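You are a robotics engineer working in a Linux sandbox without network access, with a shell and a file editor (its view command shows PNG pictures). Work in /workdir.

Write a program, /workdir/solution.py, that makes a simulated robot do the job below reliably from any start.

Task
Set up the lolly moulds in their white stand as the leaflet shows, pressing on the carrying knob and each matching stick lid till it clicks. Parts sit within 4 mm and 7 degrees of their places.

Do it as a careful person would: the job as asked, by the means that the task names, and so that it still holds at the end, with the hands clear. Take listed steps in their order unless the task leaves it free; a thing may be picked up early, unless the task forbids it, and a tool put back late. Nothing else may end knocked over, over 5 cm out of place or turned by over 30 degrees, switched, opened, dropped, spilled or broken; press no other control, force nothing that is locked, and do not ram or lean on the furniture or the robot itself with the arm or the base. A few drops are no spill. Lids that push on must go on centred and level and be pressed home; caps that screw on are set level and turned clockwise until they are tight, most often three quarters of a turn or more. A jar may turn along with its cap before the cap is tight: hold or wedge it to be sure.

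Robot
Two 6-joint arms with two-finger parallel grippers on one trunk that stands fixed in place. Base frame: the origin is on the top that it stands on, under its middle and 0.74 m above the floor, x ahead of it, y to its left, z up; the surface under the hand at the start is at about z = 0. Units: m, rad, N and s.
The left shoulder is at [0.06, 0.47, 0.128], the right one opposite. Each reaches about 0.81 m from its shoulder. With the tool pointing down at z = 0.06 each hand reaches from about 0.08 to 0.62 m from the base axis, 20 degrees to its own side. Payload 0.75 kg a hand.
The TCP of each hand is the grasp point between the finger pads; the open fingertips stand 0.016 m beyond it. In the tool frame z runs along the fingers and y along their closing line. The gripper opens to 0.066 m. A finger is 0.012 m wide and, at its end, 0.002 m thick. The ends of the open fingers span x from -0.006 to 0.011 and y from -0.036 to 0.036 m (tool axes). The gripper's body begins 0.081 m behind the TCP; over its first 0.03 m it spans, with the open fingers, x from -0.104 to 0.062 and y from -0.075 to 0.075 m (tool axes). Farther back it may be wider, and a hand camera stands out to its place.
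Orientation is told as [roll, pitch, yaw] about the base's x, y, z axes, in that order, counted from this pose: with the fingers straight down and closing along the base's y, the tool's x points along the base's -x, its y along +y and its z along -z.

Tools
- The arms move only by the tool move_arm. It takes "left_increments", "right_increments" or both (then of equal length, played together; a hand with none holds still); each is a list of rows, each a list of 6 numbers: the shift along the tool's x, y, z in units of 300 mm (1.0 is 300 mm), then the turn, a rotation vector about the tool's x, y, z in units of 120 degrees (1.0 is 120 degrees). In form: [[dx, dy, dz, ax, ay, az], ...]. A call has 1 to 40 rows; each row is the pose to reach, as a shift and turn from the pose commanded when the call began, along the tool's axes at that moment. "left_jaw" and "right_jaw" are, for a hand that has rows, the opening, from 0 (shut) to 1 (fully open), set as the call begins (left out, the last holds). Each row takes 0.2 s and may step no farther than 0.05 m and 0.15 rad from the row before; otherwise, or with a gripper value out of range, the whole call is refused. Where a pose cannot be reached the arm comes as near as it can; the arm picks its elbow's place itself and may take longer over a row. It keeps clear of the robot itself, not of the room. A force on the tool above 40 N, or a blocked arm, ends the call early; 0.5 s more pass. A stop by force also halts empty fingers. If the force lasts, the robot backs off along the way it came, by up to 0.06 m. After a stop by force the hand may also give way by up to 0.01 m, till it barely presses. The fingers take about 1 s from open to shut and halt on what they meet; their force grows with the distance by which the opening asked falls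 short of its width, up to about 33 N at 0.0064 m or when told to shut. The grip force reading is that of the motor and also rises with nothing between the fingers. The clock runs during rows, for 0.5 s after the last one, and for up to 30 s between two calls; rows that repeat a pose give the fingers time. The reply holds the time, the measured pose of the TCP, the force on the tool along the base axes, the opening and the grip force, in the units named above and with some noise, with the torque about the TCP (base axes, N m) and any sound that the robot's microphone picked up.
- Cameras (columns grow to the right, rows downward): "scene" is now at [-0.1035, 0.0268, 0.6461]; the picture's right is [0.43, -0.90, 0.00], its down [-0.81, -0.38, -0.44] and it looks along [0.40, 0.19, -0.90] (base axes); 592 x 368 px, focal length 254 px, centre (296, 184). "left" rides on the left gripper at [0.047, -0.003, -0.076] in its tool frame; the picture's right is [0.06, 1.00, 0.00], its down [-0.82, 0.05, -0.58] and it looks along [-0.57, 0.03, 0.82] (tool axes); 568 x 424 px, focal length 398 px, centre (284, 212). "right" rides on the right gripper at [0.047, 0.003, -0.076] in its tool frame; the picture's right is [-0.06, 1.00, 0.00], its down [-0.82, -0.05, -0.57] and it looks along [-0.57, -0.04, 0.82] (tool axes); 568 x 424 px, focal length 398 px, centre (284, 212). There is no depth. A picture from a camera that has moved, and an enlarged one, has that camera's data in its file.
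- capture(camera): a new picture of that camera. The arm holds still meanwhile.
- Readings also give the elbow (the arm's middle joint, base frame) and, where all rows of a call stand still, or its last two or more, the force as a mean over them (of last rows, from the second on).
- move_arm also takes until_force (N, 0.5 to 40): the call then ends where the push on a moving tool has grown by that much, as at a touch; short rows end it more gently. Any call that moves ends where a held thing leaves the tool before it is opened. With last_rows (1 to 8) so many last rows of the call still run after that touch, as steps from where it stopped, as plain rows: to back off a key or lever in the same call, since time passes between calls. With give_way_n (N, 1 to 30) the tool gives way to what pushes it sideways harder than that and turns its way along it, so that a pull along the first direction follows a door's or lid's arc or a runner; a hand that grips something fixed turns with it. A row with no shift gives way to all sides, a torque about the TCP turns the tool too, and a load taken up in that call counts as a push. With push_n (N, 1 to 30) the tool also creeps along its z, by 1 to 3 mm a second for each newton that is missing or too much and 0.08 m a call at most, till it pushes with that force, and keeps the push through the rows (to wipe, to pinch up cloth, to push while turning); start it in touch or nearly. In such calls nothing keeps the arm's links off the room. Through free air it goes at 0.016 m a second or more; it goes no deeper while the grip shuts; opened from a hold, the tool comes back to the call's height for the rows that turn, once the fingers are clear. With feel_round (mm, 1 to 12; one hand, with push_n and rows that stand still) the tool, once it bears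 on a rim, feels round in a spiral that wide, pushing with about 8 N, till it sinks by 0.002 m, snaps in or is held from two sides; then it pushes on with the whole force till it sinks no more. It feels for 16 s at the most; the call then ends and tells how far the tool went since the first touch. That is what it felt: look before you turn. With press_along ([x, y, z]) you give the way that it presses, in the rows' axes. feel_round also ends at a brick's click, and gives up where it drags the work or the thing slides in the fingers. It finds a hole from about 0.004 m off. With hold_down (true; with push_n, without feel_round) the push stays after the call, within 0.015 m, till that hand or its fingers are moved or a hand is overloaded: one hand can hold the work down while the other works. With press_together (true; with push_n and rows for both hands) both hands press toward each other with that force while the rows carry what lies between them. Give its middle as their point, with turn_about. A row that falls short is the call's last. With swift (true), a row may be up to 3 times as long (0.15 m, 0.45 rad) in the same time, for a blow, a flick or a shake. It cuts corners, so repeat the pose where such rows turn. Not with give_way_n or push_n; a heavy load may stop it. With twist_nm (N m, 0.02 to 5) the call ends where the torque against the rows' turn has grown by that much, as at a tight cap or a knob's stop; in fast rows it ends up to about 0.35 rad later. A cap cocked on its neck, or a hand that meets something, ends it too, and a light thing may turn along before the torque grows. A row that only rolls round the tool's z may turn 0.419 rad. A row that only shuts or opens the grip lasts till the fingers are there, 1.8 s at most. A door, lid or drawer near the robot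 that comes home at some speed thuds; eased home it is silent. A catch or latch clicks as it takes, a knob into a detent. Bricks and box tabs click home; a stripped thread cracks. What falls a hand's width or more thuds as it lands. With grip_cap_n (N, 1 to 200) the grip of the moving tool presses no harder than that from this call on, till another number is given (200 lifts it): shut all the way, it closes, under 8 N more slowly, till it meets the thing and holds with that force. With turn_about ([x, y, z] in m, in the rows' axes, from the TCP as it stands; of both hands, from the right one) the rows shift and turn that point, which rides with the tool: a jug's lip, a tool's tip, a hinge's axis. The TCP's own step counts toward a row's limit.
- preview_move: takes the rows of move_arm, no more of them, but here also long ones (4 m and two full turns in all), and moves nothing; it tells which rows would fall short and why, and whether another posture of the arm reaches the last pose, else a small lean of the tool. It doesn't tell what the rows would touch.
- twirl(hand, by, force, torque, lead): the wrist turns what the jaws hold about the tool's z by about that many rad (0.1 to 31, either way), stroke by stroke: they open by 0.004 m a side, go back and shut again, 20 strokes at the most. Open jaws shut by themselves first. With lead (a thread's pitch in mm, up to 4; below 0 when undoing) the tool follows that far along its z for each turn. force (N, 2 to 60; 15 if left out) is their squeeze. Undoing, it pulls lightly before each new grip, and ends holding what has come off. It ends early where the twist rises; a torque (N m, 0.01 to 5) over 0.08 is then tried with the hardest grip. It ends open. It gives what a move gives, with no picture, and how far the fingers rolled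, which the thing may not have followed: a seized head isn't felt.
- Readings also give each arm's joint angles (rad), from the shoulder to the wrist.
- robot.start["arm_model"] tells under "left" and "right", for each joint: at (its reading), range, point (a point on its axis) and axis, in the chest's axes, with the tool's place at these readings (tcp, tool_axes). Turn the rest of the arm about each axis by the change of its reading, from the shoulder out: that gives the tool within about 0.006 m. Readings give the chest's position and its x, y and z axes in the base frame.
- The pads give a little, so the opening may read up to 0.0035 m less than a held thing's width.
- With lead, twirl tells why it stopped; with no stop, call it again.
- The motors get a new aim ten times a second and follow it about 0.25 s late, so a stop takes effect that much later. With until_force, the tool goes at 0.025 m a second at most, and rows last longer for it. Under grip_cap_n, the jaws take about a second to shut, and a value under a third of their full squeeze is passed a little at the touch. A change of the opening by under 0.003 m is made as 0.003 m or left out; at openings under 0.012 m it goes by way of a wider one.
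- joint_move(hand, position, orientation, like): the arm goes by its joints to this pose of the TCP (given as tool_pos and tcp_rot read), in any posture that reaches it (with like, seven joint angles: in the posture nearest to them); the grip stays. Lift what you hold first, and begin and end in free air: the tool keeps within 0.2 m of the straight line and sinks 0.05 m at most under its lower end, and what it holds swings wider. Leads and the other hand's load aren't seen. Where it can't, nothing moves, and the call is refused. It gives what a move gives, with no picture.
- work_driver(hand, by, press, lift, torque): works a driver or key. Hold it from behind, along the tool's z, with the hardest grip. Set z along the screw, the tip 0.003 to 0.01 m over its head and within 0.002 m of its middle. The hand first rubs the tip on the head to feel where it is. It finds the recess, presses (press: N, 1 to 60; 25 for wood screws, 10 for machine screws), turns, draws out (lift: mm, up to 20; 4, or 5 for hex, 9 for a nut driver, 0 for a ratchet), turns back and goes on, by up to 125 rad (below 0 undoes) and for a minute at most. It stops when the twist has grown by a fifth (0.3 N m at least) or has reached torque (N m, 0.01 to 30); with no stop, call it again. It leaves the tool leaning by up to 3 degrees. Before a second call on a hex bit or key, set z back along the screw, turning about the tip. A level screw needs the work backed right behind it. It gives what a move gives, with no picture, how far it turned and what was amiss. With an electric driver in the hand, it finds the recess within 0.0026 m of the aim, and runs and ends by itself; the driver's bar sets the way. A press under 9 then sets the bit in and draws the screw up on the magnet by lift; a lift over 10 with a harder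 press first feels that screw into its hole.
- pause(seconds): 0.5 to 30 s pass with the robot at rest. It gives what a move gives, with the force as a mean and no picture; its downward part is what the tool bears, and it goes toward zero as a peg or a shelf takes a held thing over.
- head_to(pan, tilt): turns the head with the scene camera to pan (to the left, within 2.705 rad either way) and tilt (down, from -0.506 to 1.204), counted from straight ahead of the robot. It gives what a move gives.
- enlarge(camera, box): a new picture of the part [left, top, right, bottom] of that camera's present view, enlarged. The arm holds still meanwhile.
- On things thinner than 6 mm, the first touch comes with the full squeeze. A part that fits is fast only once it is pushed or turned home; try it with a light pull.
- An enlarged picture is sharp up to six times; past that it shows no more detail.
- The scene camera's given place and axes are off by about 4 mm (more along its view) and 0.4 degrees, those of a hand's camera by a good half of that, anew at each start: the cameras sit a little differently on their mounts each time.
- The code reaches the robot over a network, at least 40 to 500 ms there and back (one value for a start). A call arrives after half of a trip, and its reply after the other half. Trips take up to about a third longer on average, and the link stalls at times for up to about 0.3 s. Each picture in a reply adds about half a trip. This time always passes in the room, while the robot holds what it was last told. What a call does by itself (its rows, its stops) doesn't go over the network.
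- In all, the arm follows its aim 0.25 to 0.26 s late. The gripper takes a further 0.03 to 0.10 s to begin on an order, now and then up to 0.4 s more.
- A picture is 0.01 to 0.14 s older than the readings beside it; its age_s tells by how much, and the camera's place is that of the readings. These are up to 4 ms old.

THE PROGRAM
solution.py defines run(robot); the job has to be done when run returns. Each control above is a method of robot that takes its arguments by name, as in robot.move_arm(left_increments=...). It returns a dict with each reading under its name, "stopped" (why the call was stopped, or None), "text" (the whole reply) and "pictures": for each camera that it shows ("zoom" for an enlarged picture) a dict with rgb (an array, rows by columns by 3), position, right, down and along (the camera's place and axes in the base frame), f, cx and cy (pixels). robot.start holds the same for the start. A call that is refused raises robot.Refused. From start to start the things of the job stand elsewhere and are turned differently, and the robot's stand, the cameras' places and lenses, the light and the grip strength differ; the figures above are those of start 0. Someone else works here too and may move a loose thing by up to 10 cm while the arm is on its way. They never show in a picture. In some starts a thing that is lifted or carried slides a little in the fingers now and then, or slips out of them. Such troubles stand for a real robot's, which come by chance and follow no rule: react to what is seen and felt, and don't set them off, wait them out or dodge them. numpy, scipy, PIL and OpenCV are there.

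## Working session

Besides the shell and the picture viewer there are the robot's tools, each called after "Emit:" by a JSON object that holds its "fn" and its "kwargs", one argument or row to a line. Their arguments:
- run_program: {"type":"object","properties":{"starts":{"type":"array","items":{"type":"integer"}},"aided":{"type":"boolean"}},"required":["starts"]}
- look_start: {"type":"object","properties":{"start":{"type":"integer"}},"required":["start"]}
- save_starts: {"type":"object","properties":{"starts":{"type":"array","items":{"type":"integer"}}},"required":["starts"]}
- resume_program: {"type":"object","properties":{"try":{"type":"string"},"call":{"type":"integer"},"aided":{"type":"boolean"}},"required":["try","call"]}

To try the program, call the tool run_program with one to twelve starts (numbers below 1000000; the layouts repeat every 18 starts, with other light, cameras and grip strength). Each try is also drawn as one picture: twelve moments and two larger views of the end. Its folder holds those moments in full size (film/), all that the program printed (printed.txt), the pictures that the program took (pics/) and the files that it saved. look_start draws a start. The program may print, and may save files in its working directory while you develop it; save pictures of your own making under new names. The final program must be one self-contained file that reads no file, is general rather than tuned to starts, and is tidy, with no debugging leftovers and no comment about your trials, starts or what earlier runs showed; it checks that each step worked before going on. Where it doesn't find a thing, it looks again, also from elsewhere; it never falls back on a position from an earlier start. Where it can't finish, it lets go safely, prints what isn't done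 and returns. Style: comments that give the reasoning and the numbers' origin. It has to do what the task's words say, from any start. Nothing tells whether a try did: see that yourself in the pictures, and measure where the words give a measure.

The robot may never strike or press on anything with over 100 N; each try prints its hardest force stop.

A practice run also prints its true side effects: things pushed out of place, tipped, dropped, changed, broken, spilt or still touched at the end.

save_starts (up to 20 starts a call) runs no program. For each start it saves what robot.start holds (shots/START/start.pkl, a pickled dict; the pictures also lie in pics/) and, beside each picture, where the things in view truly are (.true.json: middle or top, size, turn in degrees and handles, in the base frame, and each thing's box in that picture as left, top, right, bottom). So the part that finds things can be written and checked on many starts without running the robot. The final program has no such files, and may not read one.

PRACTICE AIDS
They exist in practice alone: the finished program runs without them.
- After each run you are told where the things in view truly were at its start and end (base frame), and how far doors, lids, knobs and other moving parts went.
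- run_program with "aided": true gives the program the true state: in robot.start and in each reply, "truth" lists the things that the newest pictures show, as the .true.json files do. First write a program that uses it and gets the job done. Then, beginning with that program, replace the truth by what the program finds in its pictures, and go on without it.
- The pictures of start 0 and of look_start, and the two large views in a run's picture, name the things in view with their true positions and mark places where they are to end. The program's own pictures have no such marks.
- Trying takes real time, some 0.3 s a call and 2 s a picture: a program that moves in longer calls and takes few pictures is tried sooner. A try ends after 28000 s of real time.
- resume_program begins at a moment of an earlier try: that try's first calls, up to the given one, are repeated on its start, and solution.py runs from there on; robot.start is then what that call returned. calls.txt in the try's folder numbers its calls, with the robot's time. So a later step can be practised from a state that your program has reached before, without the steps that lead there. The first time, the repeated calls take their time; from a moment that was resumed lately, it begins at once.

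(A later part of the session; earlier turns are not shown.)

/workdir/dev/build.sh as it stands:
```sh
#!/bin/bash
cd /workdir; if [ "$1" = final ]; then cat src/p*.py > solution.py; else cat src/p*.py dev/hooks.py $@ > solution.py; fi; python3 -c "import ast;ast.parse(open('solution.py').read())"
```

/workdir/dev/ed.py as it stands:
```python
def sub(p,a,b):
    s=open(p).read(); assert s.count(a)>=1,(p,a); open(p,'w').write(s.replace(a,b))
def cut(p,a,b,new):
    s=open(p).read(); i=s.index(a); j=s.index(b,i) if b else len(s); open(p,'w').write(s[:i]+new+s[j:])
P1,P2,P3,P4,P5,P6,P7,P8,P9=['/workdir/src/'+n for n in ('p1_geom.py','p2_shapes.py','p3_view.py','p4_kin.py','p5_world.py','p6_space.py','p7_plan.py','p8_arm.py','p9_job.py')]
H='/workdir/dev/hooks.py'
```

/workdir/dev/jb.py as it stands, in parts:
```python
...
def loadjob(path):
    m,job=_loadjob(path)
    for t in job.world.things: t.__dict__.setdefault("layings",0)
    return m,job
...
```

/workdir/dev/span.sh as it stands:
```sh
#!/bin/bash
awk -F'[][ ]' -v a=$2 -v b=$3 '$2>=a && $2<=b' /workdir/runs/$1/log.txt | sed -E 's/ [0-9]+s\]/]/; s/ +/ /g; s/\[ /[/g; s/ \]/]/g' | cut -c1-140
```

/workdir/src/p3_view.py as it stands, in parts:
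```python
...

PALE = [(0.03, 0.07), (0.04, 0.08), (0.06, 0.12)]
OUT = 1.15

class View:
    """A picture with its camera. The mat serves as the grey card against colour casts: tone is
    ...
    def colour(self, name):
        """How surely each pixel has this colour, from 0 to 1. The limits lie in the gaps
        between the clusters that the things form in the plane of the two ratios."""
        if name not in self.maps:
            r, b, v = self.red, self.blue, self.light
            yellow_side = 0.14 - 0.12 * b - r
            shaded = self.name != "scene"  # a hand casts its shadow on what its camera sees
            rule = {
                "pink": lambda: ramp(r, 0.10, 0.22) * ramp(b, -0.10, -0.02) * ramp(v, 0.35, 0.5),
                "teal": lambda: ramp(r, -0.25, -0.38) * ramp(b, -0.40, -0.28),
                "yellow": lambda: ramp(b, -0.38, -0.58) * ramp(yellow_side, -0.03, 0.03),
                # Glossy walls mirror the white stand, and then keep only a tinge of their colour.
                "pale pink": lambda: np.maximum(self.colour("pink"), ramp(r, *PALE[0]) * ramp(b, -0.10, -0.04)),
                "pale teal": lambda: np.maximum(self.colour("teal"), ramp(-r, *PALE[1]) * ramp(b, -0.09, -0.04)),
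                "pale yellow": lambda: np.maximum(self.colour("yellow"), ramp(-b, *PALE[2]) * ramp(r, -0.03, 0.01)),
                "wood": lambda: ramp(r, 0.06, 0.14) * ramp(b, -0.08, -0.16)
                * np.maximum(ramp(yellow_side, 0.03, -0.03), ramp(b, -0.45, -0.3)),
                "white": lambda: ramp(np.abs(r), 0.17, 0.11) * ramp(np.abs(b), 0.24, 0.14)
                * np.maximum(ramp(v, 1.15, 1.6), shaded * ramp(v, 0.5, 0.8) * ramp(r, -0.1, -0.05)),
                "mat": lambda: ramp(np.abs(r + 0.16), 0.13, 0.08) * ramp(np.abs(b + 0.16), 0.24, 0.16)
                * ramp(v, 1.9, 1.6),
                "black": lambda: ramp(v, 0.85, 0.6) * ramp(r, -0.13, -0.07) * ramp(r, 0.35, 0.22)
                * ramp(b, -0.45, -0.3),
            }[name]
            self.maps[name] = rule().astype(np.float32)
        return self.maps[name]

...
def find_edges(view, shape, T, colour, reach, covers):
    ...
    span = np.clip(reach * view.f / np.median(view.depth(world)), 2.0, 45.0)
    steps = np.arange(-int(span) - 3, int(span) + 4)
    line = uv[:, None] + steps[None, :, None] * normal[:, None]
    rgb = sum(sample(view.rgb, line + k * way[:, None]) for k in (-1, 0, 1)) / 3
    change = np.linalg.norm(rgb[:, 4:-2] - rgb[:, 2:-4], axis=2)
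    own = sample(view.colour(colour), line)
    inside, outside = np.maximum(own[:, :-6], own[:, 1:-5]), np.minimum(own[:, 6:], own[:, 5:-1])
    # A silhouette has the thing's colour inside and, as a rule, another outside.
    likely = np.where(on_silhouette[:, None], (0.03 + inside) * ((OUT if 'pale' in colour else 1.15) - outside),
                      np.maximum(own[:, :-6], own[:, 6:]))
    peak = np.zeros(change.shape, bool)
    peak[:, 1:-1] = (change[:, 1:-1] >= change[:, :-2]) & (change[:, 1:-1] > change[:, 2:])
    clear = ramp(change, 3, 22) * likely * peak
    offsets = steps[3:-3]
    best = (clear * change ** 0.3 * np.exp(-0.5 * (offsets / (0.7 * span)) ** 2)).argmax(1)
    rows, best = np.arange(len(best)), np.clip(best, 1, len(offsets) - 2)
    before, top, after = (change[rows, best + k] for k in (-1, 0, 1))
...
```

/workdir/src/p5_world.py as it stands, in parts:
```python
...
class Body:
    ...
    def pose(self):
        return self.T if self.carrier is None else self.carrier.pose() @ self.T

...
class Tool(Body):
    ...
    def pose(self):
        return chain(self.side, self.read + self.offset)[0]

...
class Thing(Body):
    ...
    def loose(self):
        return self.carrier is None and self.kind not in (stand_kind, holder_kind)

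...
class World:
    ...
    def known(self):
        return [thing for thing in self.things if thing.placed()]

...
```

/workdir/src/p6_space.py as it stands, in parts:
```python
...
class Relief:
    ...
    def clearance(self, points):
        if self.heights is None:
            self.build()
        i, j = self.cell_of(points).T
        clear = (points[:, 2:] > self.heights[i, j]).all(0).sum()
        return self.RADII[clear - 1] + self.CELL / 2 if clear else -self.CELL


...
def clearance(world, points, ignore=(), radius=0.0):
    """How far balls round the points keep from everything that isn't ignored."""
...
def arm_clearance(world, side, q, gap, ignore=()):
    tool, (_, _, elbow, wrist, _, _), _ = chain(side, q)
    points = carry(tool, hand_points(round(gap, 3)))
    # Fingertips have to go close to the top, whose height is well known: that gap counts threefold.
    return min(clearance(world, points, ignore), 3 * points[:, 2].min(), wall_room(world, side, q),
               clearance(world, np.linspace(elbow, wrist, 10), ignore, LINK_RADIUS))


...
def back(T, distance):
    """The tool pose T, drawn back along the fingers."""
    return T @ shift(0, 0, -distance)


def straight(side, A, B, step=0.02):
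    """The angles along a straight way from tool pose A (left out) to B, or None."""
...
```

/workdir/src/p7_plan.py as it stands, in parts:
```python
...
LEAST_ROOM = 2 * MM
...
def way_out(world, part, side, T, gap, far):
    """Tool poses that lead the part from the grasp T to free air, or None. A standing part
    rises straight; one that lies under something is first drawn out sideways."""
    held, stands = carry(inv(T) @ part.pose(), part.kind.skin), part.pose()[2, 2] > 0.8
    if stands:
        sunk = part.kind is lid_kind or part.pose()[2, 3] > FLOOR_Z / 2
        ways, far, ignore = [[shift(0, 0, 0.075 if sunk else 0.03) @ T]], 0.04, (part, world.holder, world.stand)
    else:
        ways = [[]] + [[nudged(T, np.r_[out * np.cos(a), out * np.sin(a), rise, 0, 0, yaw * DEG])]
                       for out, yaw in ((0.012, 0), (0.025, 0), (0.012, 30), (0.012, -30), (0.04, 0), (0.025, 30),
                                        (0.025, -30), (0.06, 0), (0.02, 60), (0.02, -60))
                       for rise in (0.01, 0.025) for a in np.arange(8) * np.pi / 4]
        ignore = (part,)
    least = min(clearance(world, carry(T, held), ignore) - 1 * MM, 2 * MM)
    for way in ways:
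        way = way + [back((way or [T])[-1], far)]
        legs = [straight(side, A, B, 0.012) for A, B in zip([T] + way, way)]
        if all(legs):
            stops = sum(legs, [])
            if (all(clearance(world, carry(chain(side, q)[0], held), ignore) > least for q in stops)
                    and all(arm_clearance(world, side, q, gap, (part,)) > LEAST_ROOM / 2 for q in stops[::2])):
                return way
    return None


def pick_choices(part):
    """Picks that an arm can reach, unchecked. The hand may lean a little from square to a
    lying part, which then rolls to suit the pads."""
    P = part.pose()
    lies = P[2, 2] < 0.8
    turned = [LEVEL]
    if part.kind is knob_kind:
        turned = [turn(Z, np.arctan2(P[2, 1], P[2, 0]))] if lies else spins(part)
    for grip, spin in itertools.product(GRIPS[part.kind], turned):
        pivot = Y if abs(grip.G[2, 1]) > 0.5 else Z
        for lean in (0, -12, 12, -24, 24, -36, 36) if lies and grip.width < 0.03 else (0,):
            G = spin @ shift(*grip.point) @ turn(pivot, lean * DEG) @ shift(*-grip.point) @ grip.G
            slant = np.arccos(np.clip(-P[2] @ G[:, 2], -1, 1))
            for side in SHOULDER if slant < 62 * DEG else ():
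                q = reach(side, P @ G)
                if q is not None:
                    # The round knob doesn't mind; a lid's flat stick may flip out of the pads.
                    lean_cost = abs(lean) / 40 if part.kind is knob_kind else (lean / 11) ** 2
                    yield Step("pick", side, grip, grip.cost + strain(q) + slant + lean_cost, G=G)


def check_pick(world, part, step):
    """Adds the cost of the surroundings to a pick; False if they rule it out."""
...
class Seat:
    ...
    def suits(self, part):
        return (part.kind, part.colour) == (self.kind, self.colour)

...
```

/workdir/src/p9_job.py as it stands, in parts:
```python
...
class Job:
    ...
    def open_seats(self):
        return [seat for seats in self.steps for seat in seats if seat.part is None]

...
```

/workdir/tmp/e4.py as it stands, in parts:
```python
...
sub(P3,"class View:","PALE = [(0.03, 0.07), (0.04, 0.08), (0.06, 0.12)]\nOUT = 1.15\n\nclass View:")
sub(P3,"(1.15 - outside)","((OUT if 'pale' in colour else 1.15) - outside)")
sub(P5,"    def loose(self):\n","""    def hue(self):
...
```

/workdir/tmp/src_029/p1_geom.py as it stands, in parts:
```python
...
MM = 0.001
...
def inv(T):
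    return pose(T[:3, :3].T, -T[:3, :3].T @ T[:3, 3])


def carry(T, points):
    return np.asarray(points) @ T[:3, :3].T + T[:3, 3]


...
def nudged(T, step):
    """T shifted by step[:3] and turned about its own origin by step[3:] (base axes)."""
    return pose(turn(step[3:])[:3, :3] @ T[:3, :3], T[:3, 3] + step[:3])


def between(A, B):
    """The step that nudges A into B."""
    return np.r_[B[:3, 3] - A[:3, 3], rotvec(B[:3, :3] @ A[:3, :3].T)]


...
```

```bash
cd /workdir; sed -n 1,330p src/p9_job.py
```

```text
# --------------------------------------------------------------------------------------
# The job
# --------------------------------------------------------------------------------------

# Tool places (x, y to the arm's own side, z, yaw) for the survey: higher than anything on the
# top, and turned different ways so that the joints' offsets can be told apart.
SURVEY = ((0.30, 0.32, 0.28, 0.0), (0.36, 0.11, 0.28, 1.0), (0.20, 0.15, 0.27, -1.2))
PARKED = (0.32, 0.45, 0.35, 0.0)
SEARCHED = [np.array([0.3, y, 0]) for y in (0.3, 0, -0.3)]  # from these the hands see the whole top
SQUEEZE = {mould_kind: 28, lid_kind: 200, knob_kind: 200}  # N; the moulds have thin walls

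# A job without mishaps takes about 45 steps, and a part three at most after it is picked up.
MOST_STEPS, MOST_STEPS_HELD, MOST_MISSES, MOST_CARRIES = 150, 6, 3, 5


def aloft(side, x, y, z, yaw):
    sign = 1 if side == "left" else -1
    outward = np.arctan2(sign * y - SHOULDER[side][1], x - SHOULDER[side][0])
    return solve_arm(side, pose(about_z(outward + sign * yaw) @ TOOL_DOWN, (x, sign * y, z)))


class Dip:
    """The openings leave less play than the joints can aim to. So a part comes in leaning, dips
    one corner in, moves sideways till that corner meets the sides, and only then goes down."""

    def __init__(self, arm, step, seat, signs):
        self.arm, self.part, self.spin, self.seat = arm, arm.part(), step.spin, seat
        self.height, corner, (across, along), *_ = ENTRY[self.part.kind]
        self.corner = corner * (*signs, 1)
        self.lean = shift(*self.corner) @ turn(Y, signs[0] * across) @ turn(X, -signs[1] * along) @ shift(*-self.corner)
        # The way from the middle of the opening to its sides. The knob has the hole, not the peg.
        self.way = np.array([*signs, 0]) * (-1 if self.part.kind is knob_kind else 1)

    def rim(self):
        return self.seat.level(self.height + self.corner[2])[2, 3]

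    def tip(self, middle=False):
        """The corner, or the middle of the part's lower end, in the tool's axes."""
        return carry(self.part.T @ inv(self.spin), self.corner * (Z if middle else 1))

    def pose(self, height, inset=0.0):
        """The tool pose that has the corner at a height over the rim."""
        upright = self.seat.level(self.height + height) @ shift(*-inset * self.way)
        return upright @ self.lean @ self.spin @ inv(self.part.T)

    def poised(self, inset):
        """The tool pose from which the shoulder alone, in 6 mm, brings the corner to the rim."""
        q = solve_arm(self.arm.side, self.pose(0, inset))
        if q is None:
            raise Setback(f"the {self.arm.side} arm can't reach")
        q[1] += 6 * MM / self.arm.motions(self.tip())[2, 1]
        return chain(self.arm.side, q)[0]

    def gaps(self):
        """How far the corner is from each of its two sides; below zero, it presses on them."""
        return (self.corner - carry(inv(self.seat.level()) @ self.arm.pose(), self.tip())) * self.way

    def sideways(self, distances):
        return self.arm.wrist_step(self.tip(), self.seat.level()[:3, :3] @ (self.way * distances))

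    def righted(self, depth):
        """The tool pose that has the part upright at a depth, its corner pushed on a little."""
        level = self.seat.level(self.height - depth)
        return level @ shift(*(1.5 * MM - self.gaps()) * self.way) @ self.spin @ inv(self.part.T)

    def feel_in(self, inset, lower):
        """Dips, meets the sides and goes down, as if the rim lay that much lower. True if it feels as if it is in."""
        arm, rim, depth = self.arm, self.rim() - lower, min(0.57 * self.height, 7 * MM)
        arm.settle(self.poised(inset), self.tip(), unit(arm.motions(self.tip())[:3, 1]), within=0.7 * MM)
        arm.sink(self.tip(), rim, ENTRY[self.part.kind].dip, push=5)
        for beyond in (4.5 * MM, 3 * MM, 3 * MM):  # friction swallows part of a step
            if self.gaps()[:2].max() > -1.5 * MM:
                arm.nudge(self.sideways(np.maximum(self.gaps() + beyond, 0)))
        if arm.sink(self.tip(), rim, depth, push=7.5) and self.part.kind is not mould_kind:
            return True
        arm.slide(self.righted(depth + 0.5 * MM + lower), pace=SLOW / 2, free=False)  # its lean may have wedged it
        end = self.tip(middle=True)
        if self.part.kind is not mould_kind:
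            return arm.sink(end, rim, 3.5 * MM, push=11)
        # A mould that is in goes on freely. One that isn't mustn't be pushed: it would swing between the pads.
        return carry(arm.pose(), end)[2] < rim - 4.5 * MM and arm.sink(end, rim, 13 * MM, push=7) and arm.force[2] < 7

    def cost(self):
        """Leaning may strain the arm or bring it near a neighbour, and a wrist that isn't
        upright may lift the corner out again as it moves it sideways."""
        arm = self.arm
        q = solve_arm(arm.side, self.pose(-4 * MM))
        if q is None or np.abs(q - arm.q).max() > 1:
            return np.inf
        rise = arm.motions(self.tip())[2] @ self.sideways(4.5 * MM)
        return (3 * strain(q) + 5 * (reach(arm.side, self.pose(6 * MM)) is None) + max(rise, -rise / 4) / (0.5 * MM)
                + tightness(arm_clearance(arm.world, arm.side, q, arm.gap, (self.part,))))


class Stuck(Exception):
    """The job can't be finished."""


class Job:
    def __init__(self, robot):
        self.robot, self.world, self.arms = robot, World(robot.start), {}
        self.mat, self.tones = mat_tone(robot.start["pictures"]["scene"]), {}
        for side in SHOULDER:
            self.arms[side] = Arm(robot, self.world, side, self.arms)
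        self.steps, self.carries, self.carried = [], 0, np.zeros(3)

    # ---- looking ----

    def view_of(self, name, picture):
        view = View(picture, name, self.mat, self.tones.get(name))
        self.tones[name] = view.tone
        if name in self.arms:
            view.read = solve_arm(name, view.T @ inv(self.world.mounts[name]))
            view.gap = self.arms[name].gap
        return view

    def hand_view(self, side):
        return self.view_of(side, self.robot.capture(camera=side)["pictures"][side])

    def enlarged(self, box):
        return self.robot.enlarge(camera="scene", box=[int(edge) for edge in box])["pictures"]["zoom"]

    def panorama(self):
        """The head's whole view, pieced together from its enlarged quarters."""
        h, w = np.array(self.robot.start["pictures"]["scene"]["rgb"].shape[:2]) // 2
        tiles = [[self.enlarged((left, top, left + w, top + h)) for left in (0, w)] for top in (0, h)]
        rgb = np.vstack([np.hstack([tile["rgb"] for tile in tiles_]) for tiles_ in tiles])
        return self.view_of("scene", {**tiles[0][0], "rgb": rgb})

    def close_up(self, point):
        """The head's view of a point, enlarged five times."""
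        plain = self.robot.start["pictures"]["scene"]
        size = np.array(plain["rgb"].shape[1::-1])
        local = carry(inv(self.world.cameras["scene"].pose()), point)
        middle = (plain["cx"], plain["cy"]) + plain["f"] * local[:2] / local[2]
        corner = np.clip(middle - size / 10, 0, size - size // 5).astype(int)
        return self.view_of("scene", self.enlarged(np.r_[corner, corner + size // 5]))

    def look(self, view):
        """Measures all known things in the view, and forgets the loose ones that have gone."""
        world = self.world
        fits = world.observe(view, world.known())
        for thing in world.known():
            if thing not in fits and thing.carrier is None and world.refutes(view, thing):
                world.put(thing, None)
        return fits

    def confirm(self, arm, thing):
        """Makes sure that a thing is still where the hand is about to go, unless the arm hides it."""
        shown = 0
        for name in (arm.side, "scene"):
            if thing.placed():
                view = self.close_up(thing.middle()) if name == "scene" else self.hand_view(name)
                if any(other is thing or other.carrier is thing for other in self.look(view)):
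                    return
                shown = max(shown, self.world.support(view, thing, thing.pose()).shown) if thing.placed() else 1
        if shown > 0.25:
            self.world.put(thing, None)
            raise Setback(f"the {thing} isn't where it was")

    def views_of(self, point, distance):
        """Views of a point, one after another: the head's, then the hands' from several sides."""
        self.park()
        yield self.close_up(point)
        for side in sorted(self.arms, key=lambda side: np.linalg.norm(point - SHOULDER[side])):
            for yaw in (0, 1.5, -1.5):
                q = next(vantages(self.world, side, point, distance, yaw), None)
                if q is not None:
                    self.arms[side].travel(q)
                    yield self.hand_view(side)
            self.park(side)

    def lost(self):
        return [thing for thing in self.world.things if thing.T is None]

    def scan(self, view):
        self.look(view)
        self.world.search(view, rare=True)
        self.world.relief.carve(view, self.world.known())

    def find_lost(self):
        """Looks for what is lost: by the head, with the hands out of its way, then by the hands'
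        cameras, first where it was and then all over the top."""
        self.scan(self.panorama())
        if self.lost():
            self.park()
            self.scan(self.panorama())
        for thing in self.lost():
            places = [] if thing.former is None else [thing.former[:3, 3] * (1, 1, 0)]
            views = (view for place in places + SEARCHED for view in self.views_of(place, 0.33))
            while thing.T is None and (view := next(views, None)):
                self.scan(view)

    def park(self, *sides):
        for side in sides or self.arms:
            goal = aloft(side, *PARKED)
            if np.abs(self.arms[side].q - goal).max() > 0.15:
                self.arms[side].travel(goal)

    def survey(self):
        world = self.world
        for side, arm in self.arms.items():
            # Nothing is known yet, so the hands first rise over everything.
            outward = unit((arm.pose()[:3, 3] - SHOULDER[side])[:2])
            x, y = SHOULDER[side][:2] + 0.3 * outward
            arm.follow([aloft(side, x, abs(y), 0.3, 0), aloft(side, *PARKED)])
        self.robot.head_to(pan=0.12, tilt=1.0)
        views = [self.panorama()]
        world.cameras["scene"].T = views[0].T
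        for side, arm in self.arms.items():
            for place in SURVEY:
                arm.follow([aloft(side, *place)])
                views.append(self.hand_view(side))
            arm.follow([aloft(side, *PARKED)])
        reads = {side: arm.tool.read for side, arm in self.arms.items()}
        for view in views:
            view.live = False
        world.search(views[0])
        world.calibrate(views)
        for view in views[1:]:
            world.search(view, views)
        world.enter(views[0])
        world.relief.leaflets, world.relief.walls = find_leaflets(views[0], world.known()), find_walls(views[0])
        for view in views:
            world.enter(view)
            world.relief.carve(view, world.known())
        for side, arm in self.arms.items():
            arm.tool.read = reads[side]

    # ---- handling ----

    def close_in(self, arm, part, G):
        """Brings the open fingers round the part, to G in its axes, looking again on the way."""
        arm.escape = arm.pose()
        arm.slide(back(part.pose() @ G, 0.033))
        self.look(self.hand_view(arm.side))
        if not part.placed():
            raise Setback(f"the {part} has gone")
        arm.settle(back(part.pose() @ G, 0.031), within=1.2 * MM)
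        arm.slide(part.pose() @ G, pace=SLOW)
        arm.settle(part.pose() @ G, within=1.5 * MM)

    def shut(self, arm, part, grip):
        arm.grip = grip
        arm.jaws(0, grip_cap_n=SQUEEZE[part.kind])
        if not arm.grips():
            raise Setback(f"the fingers shut to {arm.gap / MM:.0f} mm on the {part}")

    def close_on(self, arm, part, grip, G):
        """Shuts the fingers, which stand at G in the part's axes, and books the part as held."""
        self.shut(arm, part, grip)
        # The pads centre the part and turn its faces square to them.
        held = inv(arm.pose()) @ part.pose() @ G
        held = pose(turn(np.cross(held[:3, 1], Y))[:3, :3] @ held[:3, :3], held[:3, 3] * (1, 0, 1)) @ inv(grip.G)
        L = lever(held[:3, 3])
        doubt = variance((1.5 * MM, 0.3 * MM, 1.5 * MM), (1 * DEG, 2.5 * DEG, 1.5 * DEG))
        self.world.put(part, arm.pose() @ held, arm.tool, L @ doubt @ L.T)

    def check_hold(self, arm, watcher=None):
        """Measures the held part from its own hand and, if there is one, from the watching hand
        or head. If it shows less well than it should, it may have slid far between the pads."""
        part = arm.part()
        if not arm.grips():
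            raise Setback(f"the {part} has slipped from the {arm.side} hand")
        views, shares, amiss = [], [], False
        for name in (arm.side, watcher or "scene"):
            if watcher or amiss or not views:
                views.append(self.close_up(part.middle()) if name == "scene" else self.hand_view(name))
                shares.append(self.look(views[-1]).get(part, Fit(None)).share)
                if shares[-1] < 0.65:
                    shown, own, _, _ = self.world.support(views[-1], part, part.pose())
                    faded = part.colour == "white" and own > 0.9 * shown  # no edges against the stand or a leaflet
                    amiss |= not faded and (name == arm.side or shown > 0.3)
        seen = amiss and self.world.regain(views, part) or max(shares) > 0
        part.missed = 0 if seen else part.missed + 1
        if part.missed == MOST_MISSES:
            raise Setback(f"the {part} can't be made out in the {arm.side} hand")

    def let_go(self, arm):
        arm.escape = back(arm.pose(), 0.06)
        arm.jaws(arm.grip.gap(14 * MM))
        arm.grip = None
        arm.slide(arm.escape)
        arm.escape = None

    def pick(self, part, step):
        arm, planned = self.arms[step.side], part.pose()
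        self.park(OTHER[step.side])
        arm.travel(reach(arm.side, back(planned @ step.G, step.far)), step.gap)
        part.steps = part.missed = 0
        part.failed.append((step.side, step.grip))  # till it has worked
        self.confirm(arm, part)
        distance, angle = apart(planned @ step.G, part.pose() @ step.G)
        if distance > 8 * MM or angle > 8 * DEG and part.kind is not knob_kind:
            raise Setback(f"the {part} has been moved")
        self.close_in(arm, part, step.G)
        self.close_on(arm, part, step.grip, step.G)
        moved = arm.pose() @ inv(planned @ step.G)
        arm.slide(*[moved @ T for T in step.out], free=False)
        arm.escape = None
        self.check_hold(arm)
        part.failed.pop()

    def take_over(self, part, step):
        taker, giver = self.arms[step.side], self.arms[OTHER[step.side]]

        def check(watcher):
            self.check_hold(giver, watcher)
            if not (hands_clear(Grip(inv(part.T), giver.grip.width), step.turned, 4 * MM)
                    and apart(part.pose() @ step.turned.G, step.place @ step.turned.G)[1] < 20 * DEG):
                raise Setback(f"the {part} has slid")

        self.park(taker.side)
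        giver.travel(reach(giver.side, step.place @ inv(part.T)))
        check(None)
        taker.travel(solve_arm(taker.side, back(part.pose() @ step.turned.G, HAND_BACK)), step.grip.gap())
        check(taker.side)
        self.close_in(taker, part, step.turned.G)
        self.close_on(taker, part, step.grip, step.turned.G)
        taker.escape, giver.escape = None, back(giver.pose(), HAND_BACK)
        giver.jaws(giver.grip.gap())
        giver.grip = None
        giver.slide(giver.escape)
        giver.escape = None
        self.check_hold(taker, giver.side)

    def lay(self, arm):
        """Lays the held part on a free spot."""
```

```bash
cd /workdir; sed -n 331,620p src/p9_job.py
```

```text
        part = arm.part()
        T = laying(self.world, part, arm.side)
        if T is None:
            raise Stuck(f"no room to lay the {part} down")
        self.park(OTHER[arm.side])
        arm.travel(reach(arm.side, back(T, LOOK_BACKS[1])))
        arm.escape = arm.pose()
        with contextlib.suppress(Setback):  # a stop on the way means that it is down already
            arm.slide(T, pace=SLOW, free=False)
        self.world.put(part, None)  # it may topple or roll, so it is sought afresh
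        part.failed, part.layings = [], part.layings + 1
        self.let_go(arm)

    def look_closely(self, arm, step=None):
        """Measures the held part and the stand together, from the hand and from the head. A step's
        way in was checked for its grip, so it is given up if the part has swung far from that."""
        self.check_hold(arm, "scene")
        if not self.world.stand.placed():
            raise Setback("the stand has gone")
        if step and apart(inv(arm.part().T), step.grip.G)[1] > 15 * DEG:
            raise Setback(f"the {arm.part()} has swung between the pads")

    def unsettle(self, part, seat):
        """After a push the stand may have slid, a mould tipped and the part swung between the pads."""
        world = self.world
        world.loosen(world.stand, variance((2 * MM, 2 * MM, 0), (0, 0, 1 * DEG)))
        world.loosen(part, part.play() / 25)
        if seat.below:
            seat.below.fill(world, seat.below.part)

    def enter(self, arm, step, seat):
        """Gets the lower end of the hovering part into its opening."""
        part, lower = arm.part(), 0.0
        entry = ENTRY[part.kind].height
        dips = sorted((Dip(arm, step, seat, signs) for signs in itertools.product((1, -1), repeat=2)), key=Dip.cost)
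        # If the aim is off to one side, the opposite corner has the best chance next.
        dips[1:] = sorted((dip for dip in dips[1:] if dip.cost() < dips[0].cost() + 3),
                          key=lambda dip: dip.way @ dips[0].way)
        for inset, dip in zip(ENTRY[part.kind].inset * np.array([1, 1, 1.3, 1.3, 0.7]), itertools.cycle(dips)):
            arm.slide(dip.poised(inset), pace=SLOW)
            self.look_closely(arm, step)
            entered = dip.feel_in(inset, lower)
            self.unsettle(part, seat)
            self.look_closely(arm, None if entered else step)
            if entered and seat.height(part) < 0.9 * entry:
                return
            # It stands on the rim. If it seems to be under it, the next dip has to go that much lower.
            lower = np.clip(entry - seat.height(part), 0, 0.05 * entry)
            # Lifted clear and upright, it lets a mould that it has tipped drop back.
            arm.slide(dip.pose(6 * MM), seat.level(entry + 20 * MM) @ step.spin @ inv(part.T), pace=SLOW, free=False)
            self.unsettle(part, seat)
            self.look_closely(arm, step)
        raise Setback(f"the {part} doesn't find its opening")

    def put(self, part, step, seat):
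        arm, world = self.arms[step.side], self.world

        def above(height):
            """The tool pose that holds the part upright over its seat."""
            return seat.level(height) @ step.spin @ inv(part.T)

        self.park(OTHER[step.side])
        hover = solve_arm(arm.side, above(HOVER[part.kind]))
        arm.travel(None if hover is None else raised(arm.side, hover))
        self.confirm(arm, world.stand)
        arm.travel(solve_arm(arm.side, above(HOVER[part.kind])))
        self.look_closely(arm, step)
        arm.escape, arm.clicked = above(HOVER[part.kind]), False
        arm.settle(above(HOVER[part.kind]), part.T[:3, 3], Z, within=2.5 * MM)
        for height in (0.048, 0.03) if part.kind is lid_kind else ():  # first the stick's tip alone
            arm.slide(above(height), pace=SLOW)
            if seat.height(part) > height + 6 * MM:
                self.unsettle(part, seat)
                raise Setback(f"the stick of the {part} has met something")
        try:
            self.enter(arm, step, seat)
            # From here on the opening guides the part.
            arm.slide(above(step.short + (part.kind is mould_kind) * 1.5 * MM), pace=SLOW, free=False)
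            if part.kind is not mould_kind:
                arm.press(above(0), part.T[:3, 3])
        except Setback:
            if not arm.clicked:  # a part that has clicked is home, whatever came after
                raise
        self.unsettle(part, seat)
        if part.kind is not mould_kind:
            arm.relax()
            if not arm.clicked:
                raise Setback(f"the {part} doesn't click")
        else:
            self.look_closely(arm)
            if seat.height(part) > 0.85 * ENTRY[part.kind].height:  # from lower down it slides home by itself
                raise Setback(f"the {part} isn't in its slot")
        seat.fill(world, part)
        self.let_go(arm)
        if part not in self.look(self.hand_view(arm.side)):
            self.inspect([seat])

    def inspect(self, seats):
        """Looks at filled seats, from more sides as long as a part isn't made out there, and
        books a seat as open again if no view shows its part and two show that it is missing."""
        world, doubts = self.world, {seat: 0 for seat in seats}
        for view in self.views_of(np.mean([seat.part.middle() for seat in seats], axis=0), 0.24):
            fits = self.look(view)
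            if not world.stand.placed():
                raise Setback("the stand has gone")
            for seat in list(doubts):
                shown, own, _, _ = world.support(view, seat.part, seat.part.pose())
                doubts[seat] += shown > 0.25 and own < 0.35 * shown
                if seat.part in fits:
                    del doubts[seat]
            if not doubts:
                return
        for seat in doubts:
            if doubts[seat] > 1 and not any(thing.carrier is seat.part for thing in world.things):
                world.put(seat.part, None)
                seat.part = None

    def carry_stand(self, step):
        arm, stand, knob = self.arms[step.side], self.world.stand, self.world.knob
        self.carries += 1
        self.park(OTHER[step.side])
        arm.travel(reach(arm.side, back(knob.pose() @ step.G, LOOK_BACKS[1])), step.gap)
        self.confirm(arm, stand)
        self.close_in(arm, knob, step.G)
        self.shut(arm, knob, step.grip)
        T, arm.escape = arm.pose(), None
        try:
            arm.slide(shift(0, 0, 8 * MM) @ T, shift(*step.move + (0, 0, 8 * MM)) @ T, shift(*step.move) @ T,
                      pace=SLOW, free=False)
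        finally:
            moved = (arm.pose() - T)[:3, 3] * (1, 1, 0)
            stand.T, self.carried = shift(*moved) @ stand.T, self.carried + moved
            self.world.loosen(stand, stand.play())
            self.let_go(arm)
        self.confirm(arm, stand)

    # ---- deciding ----

    def open_seats(self):
        return [seat for seats in self.steps for seat in seats if seat.part is None]

    def make_room(self, worth, wanted=()):
        """Carries the stand aside if that gains enough; True if it did."""
        if self.world.knob.seated() and self.carries < MOST_CARRIES:
            for gain, move in better_places(self.world, self.open_seats(), wanted)[:25]:
                if gain > worth and (step := carrying(self.world, move)):
                    self.carry_stand(step)
                    return True
        return False

    def take(self, seats):
        """Picks up a part for one of the seats or, if none can go in yet, clears the way."""
        world = self.world
        if self.make_room(max(1.5 - 0.6 * max(len(seat.tried) for seat in seats), 0.2)):
            return
        loose, wanted, awkward = [thing for thing in world.known() if thing.loose()], [], []
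        for seat in seats:
            parts = [part for part in loose if seat.suits(part)]
            endings = endings_for(world, parts[0], seat) if parts else {}
            if not any(endings.values()):
                wanted += [world.stand] * bool(parts)
                continue
            wanted += parts
            plans = [(sum(step.cost for step in steps), steps, part) for part in parts
                     if (steps := plan(world, part, endings))]
            for _, steps, part in sorted(plans, key=lambda option: option[0]):
                if steps[-1].action == "put":
                    return self.pick(part, steps[0])
                awkward.append((part, steps[0]))
        if not wanted:
            seats[0].searches += 1
            raise (Setback if seats[0].searches < 3 else Stuck)(f"no {seats[0]} is to be seen")
        awkward.sort(key=lambda option: option[0].layings)
        if awkward and awkward[0][0].layings < 2:  # laid down elsewhere, it may offer a better grip
            return self.pick(*awkward[0])
        if self.make_room(-1.0, wanted):
            return
        distances = {thing: min(other.shape.distance(carry(inv(other.pose()), thing.kind.skin)).min()
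                                for other in wanted) for thing in loose if thing not in wanted and thing.layings < 2}
        for thing in sorted(distances, key=distances.get):
            if distances[thing] < 0.08 and (steps := plan(world, thing, {})):
                self.pick(thing, steps[0])
                return self.lay(self.arms[steps[0].side])
        # What is in the way may be no more than ground that hasn't been seen well.
        for view in self.views_of(wanted[0].middle(), 0.3):
            self.scan(view)
        seats[0].searches += 1
        for part, _ in awkward:
            part.layings -= 1
        raise (Setback if seats[0].searches < 4 else Stuck)(f"the hands find no way to the {wanted[0]}")

    def pass_on(self, arm, seats):
        """Takes the held part one step nearer to its seat."""
        part = arm.part()
        seat = next((seat for seat in seats if seat.suits(part)), None)
        part.steps += 1
        if seat is None or part.steps > MOST_STEPS_HELD or part.missed >= MOST_MISSES:
            return self.lay(arm)  # a fresh pick may do what this one couldn't
        held = arm.side, Grip(inv(part.T), arm.grip.width, arm.grip.cost, arm.grip.final)
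        step = plan(self.world, part, endings_for(self.world, part, seat, held), held)[1]
        if step.action == "take":
            return self.take_over(part, step)
        seat.tried.append(held)
        if step.action == "put":
            self.put(part, step, seat)
        else:
            self.lay(arm)

    def recover(self):
        """Finds out what the hands still hold, and draws them back the way they came."""
        for arm in self.arms.values():
            if arm.part():
                arm.jaws(0)
                if not arm.grips():
                    self.world.put(arm.part(), None)
            if arm.grip and not arm.part():
                arm.jaws(max(arm.grip.gap(14 * MM), min(arm.gap + 8 * MM, FULL_GAP)))
                arm.grip = None
        for arm in sorted(self.arms.values(), key=lambda arm: arm.part() is not None):
            escape, arm.escape = arm.escape, None
            if escape is not None:
                arm.slide(escape, free=False)
            if arm.part():
                self.check_hold(arm)

    def put_stand_back(self):
        """Undoes as much of the carrying as a hand can in one go; True if there was any to undo."""
        if np.linalg.norm(self.carried) > 0.025 and self.carries < 2 * MOST_CARRIES:
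            for share in (1.0, 0.8, 0.6, 0.4):
                if step := carrying(self.world, -share * self.carried):
                    self.carry_stand(step)
                    return True
        return False

    def advance(self):
        """Takes the next step. True when all is done and has been seen to be."""
        holding = [arm for arm in self.arms.values() if arm.part()]
        if not holding or not self.world.stand.placed():
            self.find_lost()
        if not self.world.stand.placed():
            raise Setback("the stand isn't to be seen")
        self.steps = self.steps or leaflet_steps(self.world.stand)
        seats = next(filter(None, ([seat for seat in seats if seat.part is None] for seats in self.steps)), [])
        if holding:
            self.pass_on(holding[0], seats)
        elif seats:
            self.take(seats)
        elif not self.put_stand_back():
            self.inspect(sum(self.steps, []))
            self.park()
            return not self.open_seats()
        return False

    def work(self):
        self.survey()
        trouble = None
        for _ in range(MOST_STEPS):
            try:
                if trouble:
                    self.recover()
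                trouble = None
                if self.advance():
                    return
            except Setback as why:
                trouble = why
        raise Stuck(trouble or "it takes too many attempts")

    def give_up(self, why):
        """Puts down what the hands hold, takes them clear and tells what is left."""
        for arm in self.arms.values():
            with contextlib.suppress(Setback, Stuck):
                self.recover()
                if arm.part():
                    self.lay(arm)
            with contextlib.suppress(Setback):
                if not arm.part() and self.world.relief.walls:
                    self.park(arm.side)
        left = ", ".join(map(str, self.open_seats())) if self.steps else "all parts"
        print(f"Not finished, because {why}. Not in place: {left or 'no part'}.")


def run(robot):
    job = Job(robot)
    try:
        job.work()
        print("The knob, the six moulds and their lids are in place.")
    except (Stuck, Setback) as why:
        job.give_up(why)
```

```bash
cd /workdir; export OMP_NUM_THREADS=1; time python3 tmp/bench2.py "[dict(PALE=[(9,10),(9,10),(9,10)],OUT=1.15),dict(PALE=[(0.03,0.07),(0.02,0.06),(0.03,0.2)],OUT=1.15),dict(PALE=[(0.04,0.09),(0.04,0.08),(0.06,0.25)],OUT=1.15)]" scene; time python3 tmp/bench2.py "[dict(PALE=[(0.03,0.07),(0.02,0.06),(0.03,0.2)],OUT=1.15),dict(PALE=[(0.03,0.08),(0.025,0.07),(0.05,0.25)],OUT=1.15),dict(PALE=[(0.025,0.06),(0.015,0.05),(0.02,0.3)],OUT=1.15)]"
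```

```text
{'PALE': [(9, 10), (9, 10), (9, 10)], 'OUT': 1.15}
  pink mould    n48 share [0.74 0.89] xy [0.9 1.5 2.  3. ] >2mm  5 z 1.2
  teal mould    n47 share [0.   0.73] xy [1.  1.9 2.8 3.8] >2mm 11 z 1.0
  yellow mould  n48 share [0.   0.71] xy [0.7 1.4 2.4 4. ] >2mm  6 z 1.7
{'PALE': [(0.03, 0.07), (0.02, 0.06), (0.03, 0.2)], 'OUT': 1.15}
  pink mould    n48 share [0.71 0.91] xy [0.9 1.4 1.9 3. ] >2mm  4 z 1.4
  teal mould    n47 share [0.   0.87] xy [0.9 1.4 3.  3.7] >2mm  6 z 1.3
  yellow mould  n48 share [0.7  0.87] xy [0.8 1.4 2.2 3. ] >2mm  6 z 1.4
{'PALE': [(0.04, 0.09), (0.04, 0.08), (0.06, 0.25)], 'OUT': 1.15}
  pink mould    n48 share [0.74 0.92] xy [0.9 1.4 2.1 3.2] >2mm  6 z 1.3
  teal mould    n47 share [0.   0.87] xy [1.  1.4 2.7 3.6] >2mm  6 z 1.2
  yellow mould  n48 share [0.73 0.88] xy [0.8 1.4 2.2 3.8] >2mm  6 z 1.6
{'PALE': [(0.03, 0.07), (0.02, 0.06), (0.03, 0.2)], 'OUT': 1.15}
  pink mould    n48 share [0.81 0.91] xy [0.4 0.8 2.1 3.1] >2mm  5 z 0.6
  teal mould    n47 share [0.76 0.89] xy [0.5 1.  1.4 2.5] >2mm  4 z 0.8
  yellow mould  n48 share [0.68 0.85] xy [0.7 1.6 3.6 4. ] >2mm  9 z 2.3
{'PALE': [(0.03, 0.08), (0.025, 0.07), (0.05, 0.25)], 'OUT': 1.15}
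  pink mould    n48 share [0.82 0.91] xy [0.4 0.9 2.1 3.1] >2mm  5 z 0.6
  teal mould    n47 share [0.75 0.88] xy [0.5 1.  1.4 2.5] >2mm  4 z 0.8
  yellow mould  n48 share [0.72 0.85] xy [1.  1.8 3.4 3.8] >2mm 11 z 2.3
{'PALE': [(0.025, 0.06), (0.015, 0.05), (0.02, 0.3)], 'OUT': 1.15}
  pink mould    n48 share [0.82 0.91] xy [0.4 0.8 2.1 3.1] >2mm  6 z 0.6
  teal mould    n47 share [0.75 0.88] xy [0.5 0.9 1.4 2.4] >2mm  4 z 0.9
  yellow mould  n48 share [0.73 0.85] xy [1.  2.5 3.4 3.7] >2mm 13 z 2.1
real	1m19.170s
user	1m55.202s
sys	0m1.188s

real	1m13.072s
user	1m49.185s
sys	0m0.831s
```

```bash
cd /workdir; export OMP_NUM_THREADS=1; cp -r src tmp/src_030pre; python3 - <<'E'
import sys; sys.path[:0]=['dev']
from ed import *
sub(P3,'''PALE = [(0.03, 0.07), (0.04, 0.08), (0.06, 0.12)]
OUT = 1.15

''','')
sub(P3,'*PALE[0]','0.03, 0.07'); sub(P3,'*PALE[1]','0.02, 0.06'); sub(P3,'*PALE[2]','0.03, 0.20')
sub(P3,"((OUT if 'pale' in colour else 1.15) - outside)","(1.15 - outside)")
cut(P7,'''    least = min(clearance(world, carry(T, held), ignore) - 1 * MM, 2 * MM)
    for way in ways:''','''def pick_choices''','''    first = clearance(world, carry(T, held), ignore) - 1 * MM

    def passes(way):
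        """The part may lean on a neighbour, but then has to draw away from it. The steps are short
        enough that a stick can't jump a board."""
        gone, before = 0.0, carry(T, held)
        for A, B in zip([T] + way, way):
            count = int(np.linalg.norm(carry(B, held) - before, axis=1).max() / (4 * MM)) + 1
            for k in range(1, count + 1):
                points = carry(nudged(A, between(A, B) * k / count), held)
                gone, before = gone + np.linalg.norm(points - before, axis=1).mean(), points
                if clearance(world, points, ignore) < min(min(first, 1 * MM) + 0.15 * gone, 5 * MM):
                    return False
        return True

    for way in ways:
        way = way + [back((way or [T])[-1], far)]
        if passes(way):
            legs = [straight(side, A, B, 0.024) for A, B in zip([T] + way, way)]
            if all(legs) and all(arm_clearance(world, side, q, gap, (part,)) > LEAST_ROOM / 2 for q in sum(legs, [])):
                return way
    return None


''')
E
dev/build.sh; cat dev/jb.py; cat tmp/t13.py; python3 tmp/t14.py
```

```text
import sys,os,pickle
def loadjob(path):
    m,job=_loadjob(path)
    for t in job.world.things: t.__dict__.setdefault("layings",0)
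    return m,job
def _loadjob(path):
    """load a pickled job with the solution of its run (or the current one)"""
    import types
    src=open('/workdir/solution.py').read().replace("open('log.txt', 'w', buffering=1)","sys.stdout").replace('import pickle, time, traceback','import pickle, time, traceback, sys')
    m=types.ModuleType('sol'); sys.modules['sol']=m; exec(compile(src,'solution.py','exec'),m.__dict__); m.DUMP=False
    class R: start=pickle.load(open('/workdir/shots/0/start.pkl','rb')); Refused=RuntimeError
    m._objs['robot']=R()
    return m,m._U(open(path,'rb')).load()
import sys,time; sys.path[:0]=['dev']
from jb import *
import numpy as np
for f in sys.argv[1:]:
    m,job=loadjob(f'runs/{f}.pkl'); w=job.world; np.set_printoptions(precision=3,suppress=True)
    seat=job.open_seats()[0]; print('==',f,seat,seat.pose()[:3,3],'stand',w.stand.pose()[:3,3],'carries',job.carries, [a.part() and str(a.part()) for a in job.arms.values()])
    parts=[t for t in w.known() if seat.suits(t) and not t.seated()]
    if parts:
        t=time.time(); E=m.endings_for(w,parts[0],seat); print('%.1fs'%(time.time()-t),sorted({(round(s.cost,1),m.desc(s)) for s in E.values() if s})[:5])
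        for part in parts:
          if part.carrier is None:
            for n in (0,1,2):
                part.layings=n; p=m.plan(w,part,E); print(n,p and [m.desc(s) for s in p])
    t=time.time(); B=m.better_places(w,job.open_seats()); print('%.2fs'%(time.time()-t))
    print([(round(g,1),mv[:2],bool(m.carrying(w,mv))) for g,mv in B[:12]])Traceback (most recent call last):
  File "/workdir/tmp/t14.py", line 7, in <module>
    E=m.endings_for(w,part,seat); p=m.plan(w,part,E); st=p[0]; print([m.desc(s) for s in p])
                                                         ~^^^
TypeError: 'NoneType' object is not subscriptable
```

```bash
cd /workdir; export OMP_NUM_THREADS=1; cat > tmp/t15.py <<'E'
import sys,time; sys.path[:0]=['dev']
from jb import *
import numpy as np, cv2
m,job=loadjob('runs/029_start61/j0573.pkl'); w=job.world; np.set_printoptions(precision=1,suppress=True)
seat=[s for s in job.open_seats() if s.colour=='teal'][0]
part=[t for t in w.known() if seat.suits(t) and t.loose()][0]
print(part.pose()[:3]*[1,1,1,1000]); print(w.holder.pose()[:3]*[1,1,1,1000])
L=m.inv(w.holder.pose())@part.pose(); print('in holder',m.carry(L,[[0,0,0],[0,0,-.058],[0,0,.045]])*1000)
pts=m.carry(part.pose(),part.kind.skin)
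print('relief',w.relief.clearance(pts)); 
for t in w.known():
    if t is not part:
        c=t.shape.clearance(t.pose(),pts,0.03)
        if c<0.03: print(t,c*1000)
ok=[]
for st in m.pick_choices(part):
    r=m.check_pick(w,part,st)
    if hasattr(st,'far'): print(st.side,st.grip.point*1000,st.grip.width,r)
E
python3 tmp/t15.py | head -60; ls runs/029_start61 | head -30; dev/span.sh 029_start61 570 600 2>/dev/null | head -40
```

```text
[[  0.1  -0.9  -0.3 265.3]
 [ -0.2  -0.3   0.9 103.3]
 [ -1.   -0.   -0.2  15.4]]
[[  0.   -1.   -0.  351.9]
 [  1.    0.    0.   27. ]
 [ -0.   -0.    1.    0.3]]
in holder [[ 76.1  86.8  15.6]
 [ 22.6  68.3  28.1]
 [117.6 101.1   5.8]]
relief 0.054000000000000006
white stand 0.4769950863339426
wood holder 13.984027091487182
teal mould 16.050389753430125
left [ 0.  18.  -1.7] 0.0105 False
left [ 0.  18.  -1.7] 0.0105 False
left [ 0.  18.  -1.7] 0.0105 False
calls.txt
film
film.png
j0021.pkl
j0034.pkl
j0052.pkl
j0082.pkl
j0095.pkl
j0128.pkl
j0141.pkl
j0173.pkl
j0187.pkl
j0214.pkl
j0226.pkl
j0260.pkl
j0272.pkl
j0319.pkl
j0333.pkl
j0369.pkl
j0384.pkl
j0399.pkl
j0454.pkl
j0469.pkl
j0483.pkl
j0515.pkl
j0530.pkl
j0544.pkl
j0573.pkl
j0586.pkl
j0602.pkl
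[571] jaws l 0.025 -> 24.8
[572] mv l len 60 err [-0.2 -0.9 0.1] 0.3deg F [-0.2 -1.4 -4.]
[573] look left 3 teal lid: 0.99 [0.1 0. 0.1][0. -0. 0.2]
[577] look scene 13 S teal lid: 0.98 [0.2 0. 0.][-0. -0.4 0.1]
[577] teal lid piL(z-2 w10 a90 c4.7 out2) [267. 98. 17.]
[578] mv l len 211 err [-1.5 -1.6 -1.3] 0.5deg F [-0.7 -0.8 3.]
[579] look left 6 S teal lid: 0.96 [0. 0. -0.][-0.1 0.1 0.]
[580] mv l len 55 err [-0.7 0.8 -0.5] 0.3deg F [0.5 -0.2 2.3]
[581] look left 3 S teal lid: 0.94 [-0. 0. -0.][-0. -0. 0.1]
[583] mv l len 32 err [0.5 1. -0.3] 0.4deg F [0.2 0.8 2.3]
[584] jaws l 0 -> 9.9
[585] mv l len 101 err [4.4 -0. -0.6] 0.9deg F [-0.9 -2.1 -4.1]
[586] look left 3 S wood holder LOST; teal lid: 0.94 [0.3 -0.1 -0.7][0.2 -0.9 -0.4]
[586] teal lid taR(z-2 w10 a90 c4.2) [252. 118. 114.]
[587] mv l len 118 err [1.7 -0.8 0.6] 0.7deg F [2.2 -6.5 0.2]
[588] look left 1 teal lid: 0.89 [-0.2 -0.2 -0.1][0.4 -0. 0.3]
[589] mv r len 409 err [2.6 -2. 1.] 0.2deg F [0.4 0.8 3.4]
[590] look left 1 teal lid: 0.91 [-0.1 -0. -0.][0.3 0.1 0.1]
[591] look right 10 S teal lid: 0.69 [0.2 -0. -0.2][-0.7 0.2 -0.2]
[592] mv r len 40 err [-2.1 -0. 0.] 0.2deg F [0.3 0.1 4.1]
[593] look right 9 S teal lid: 0.78 [0. 0. 0.][-0.3 -0.1 -0.2]
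[594] mv r len 6 err [0.4 0.2 -2.1] 0.5deg F [-4.4 -6.1 -2.2]
[596] mv r len 30 err [1.9 0.1 -0.7] 0.4deg F [-2.3 -6.3 -2.3]
[598] jaws r 0 -> 9.9
[599] jaws l 0.035 -> 34.7
[600] mv l len 70 err [1.9 1. 0.1] 0.4deg F [2.7 -6. 1.6]
```

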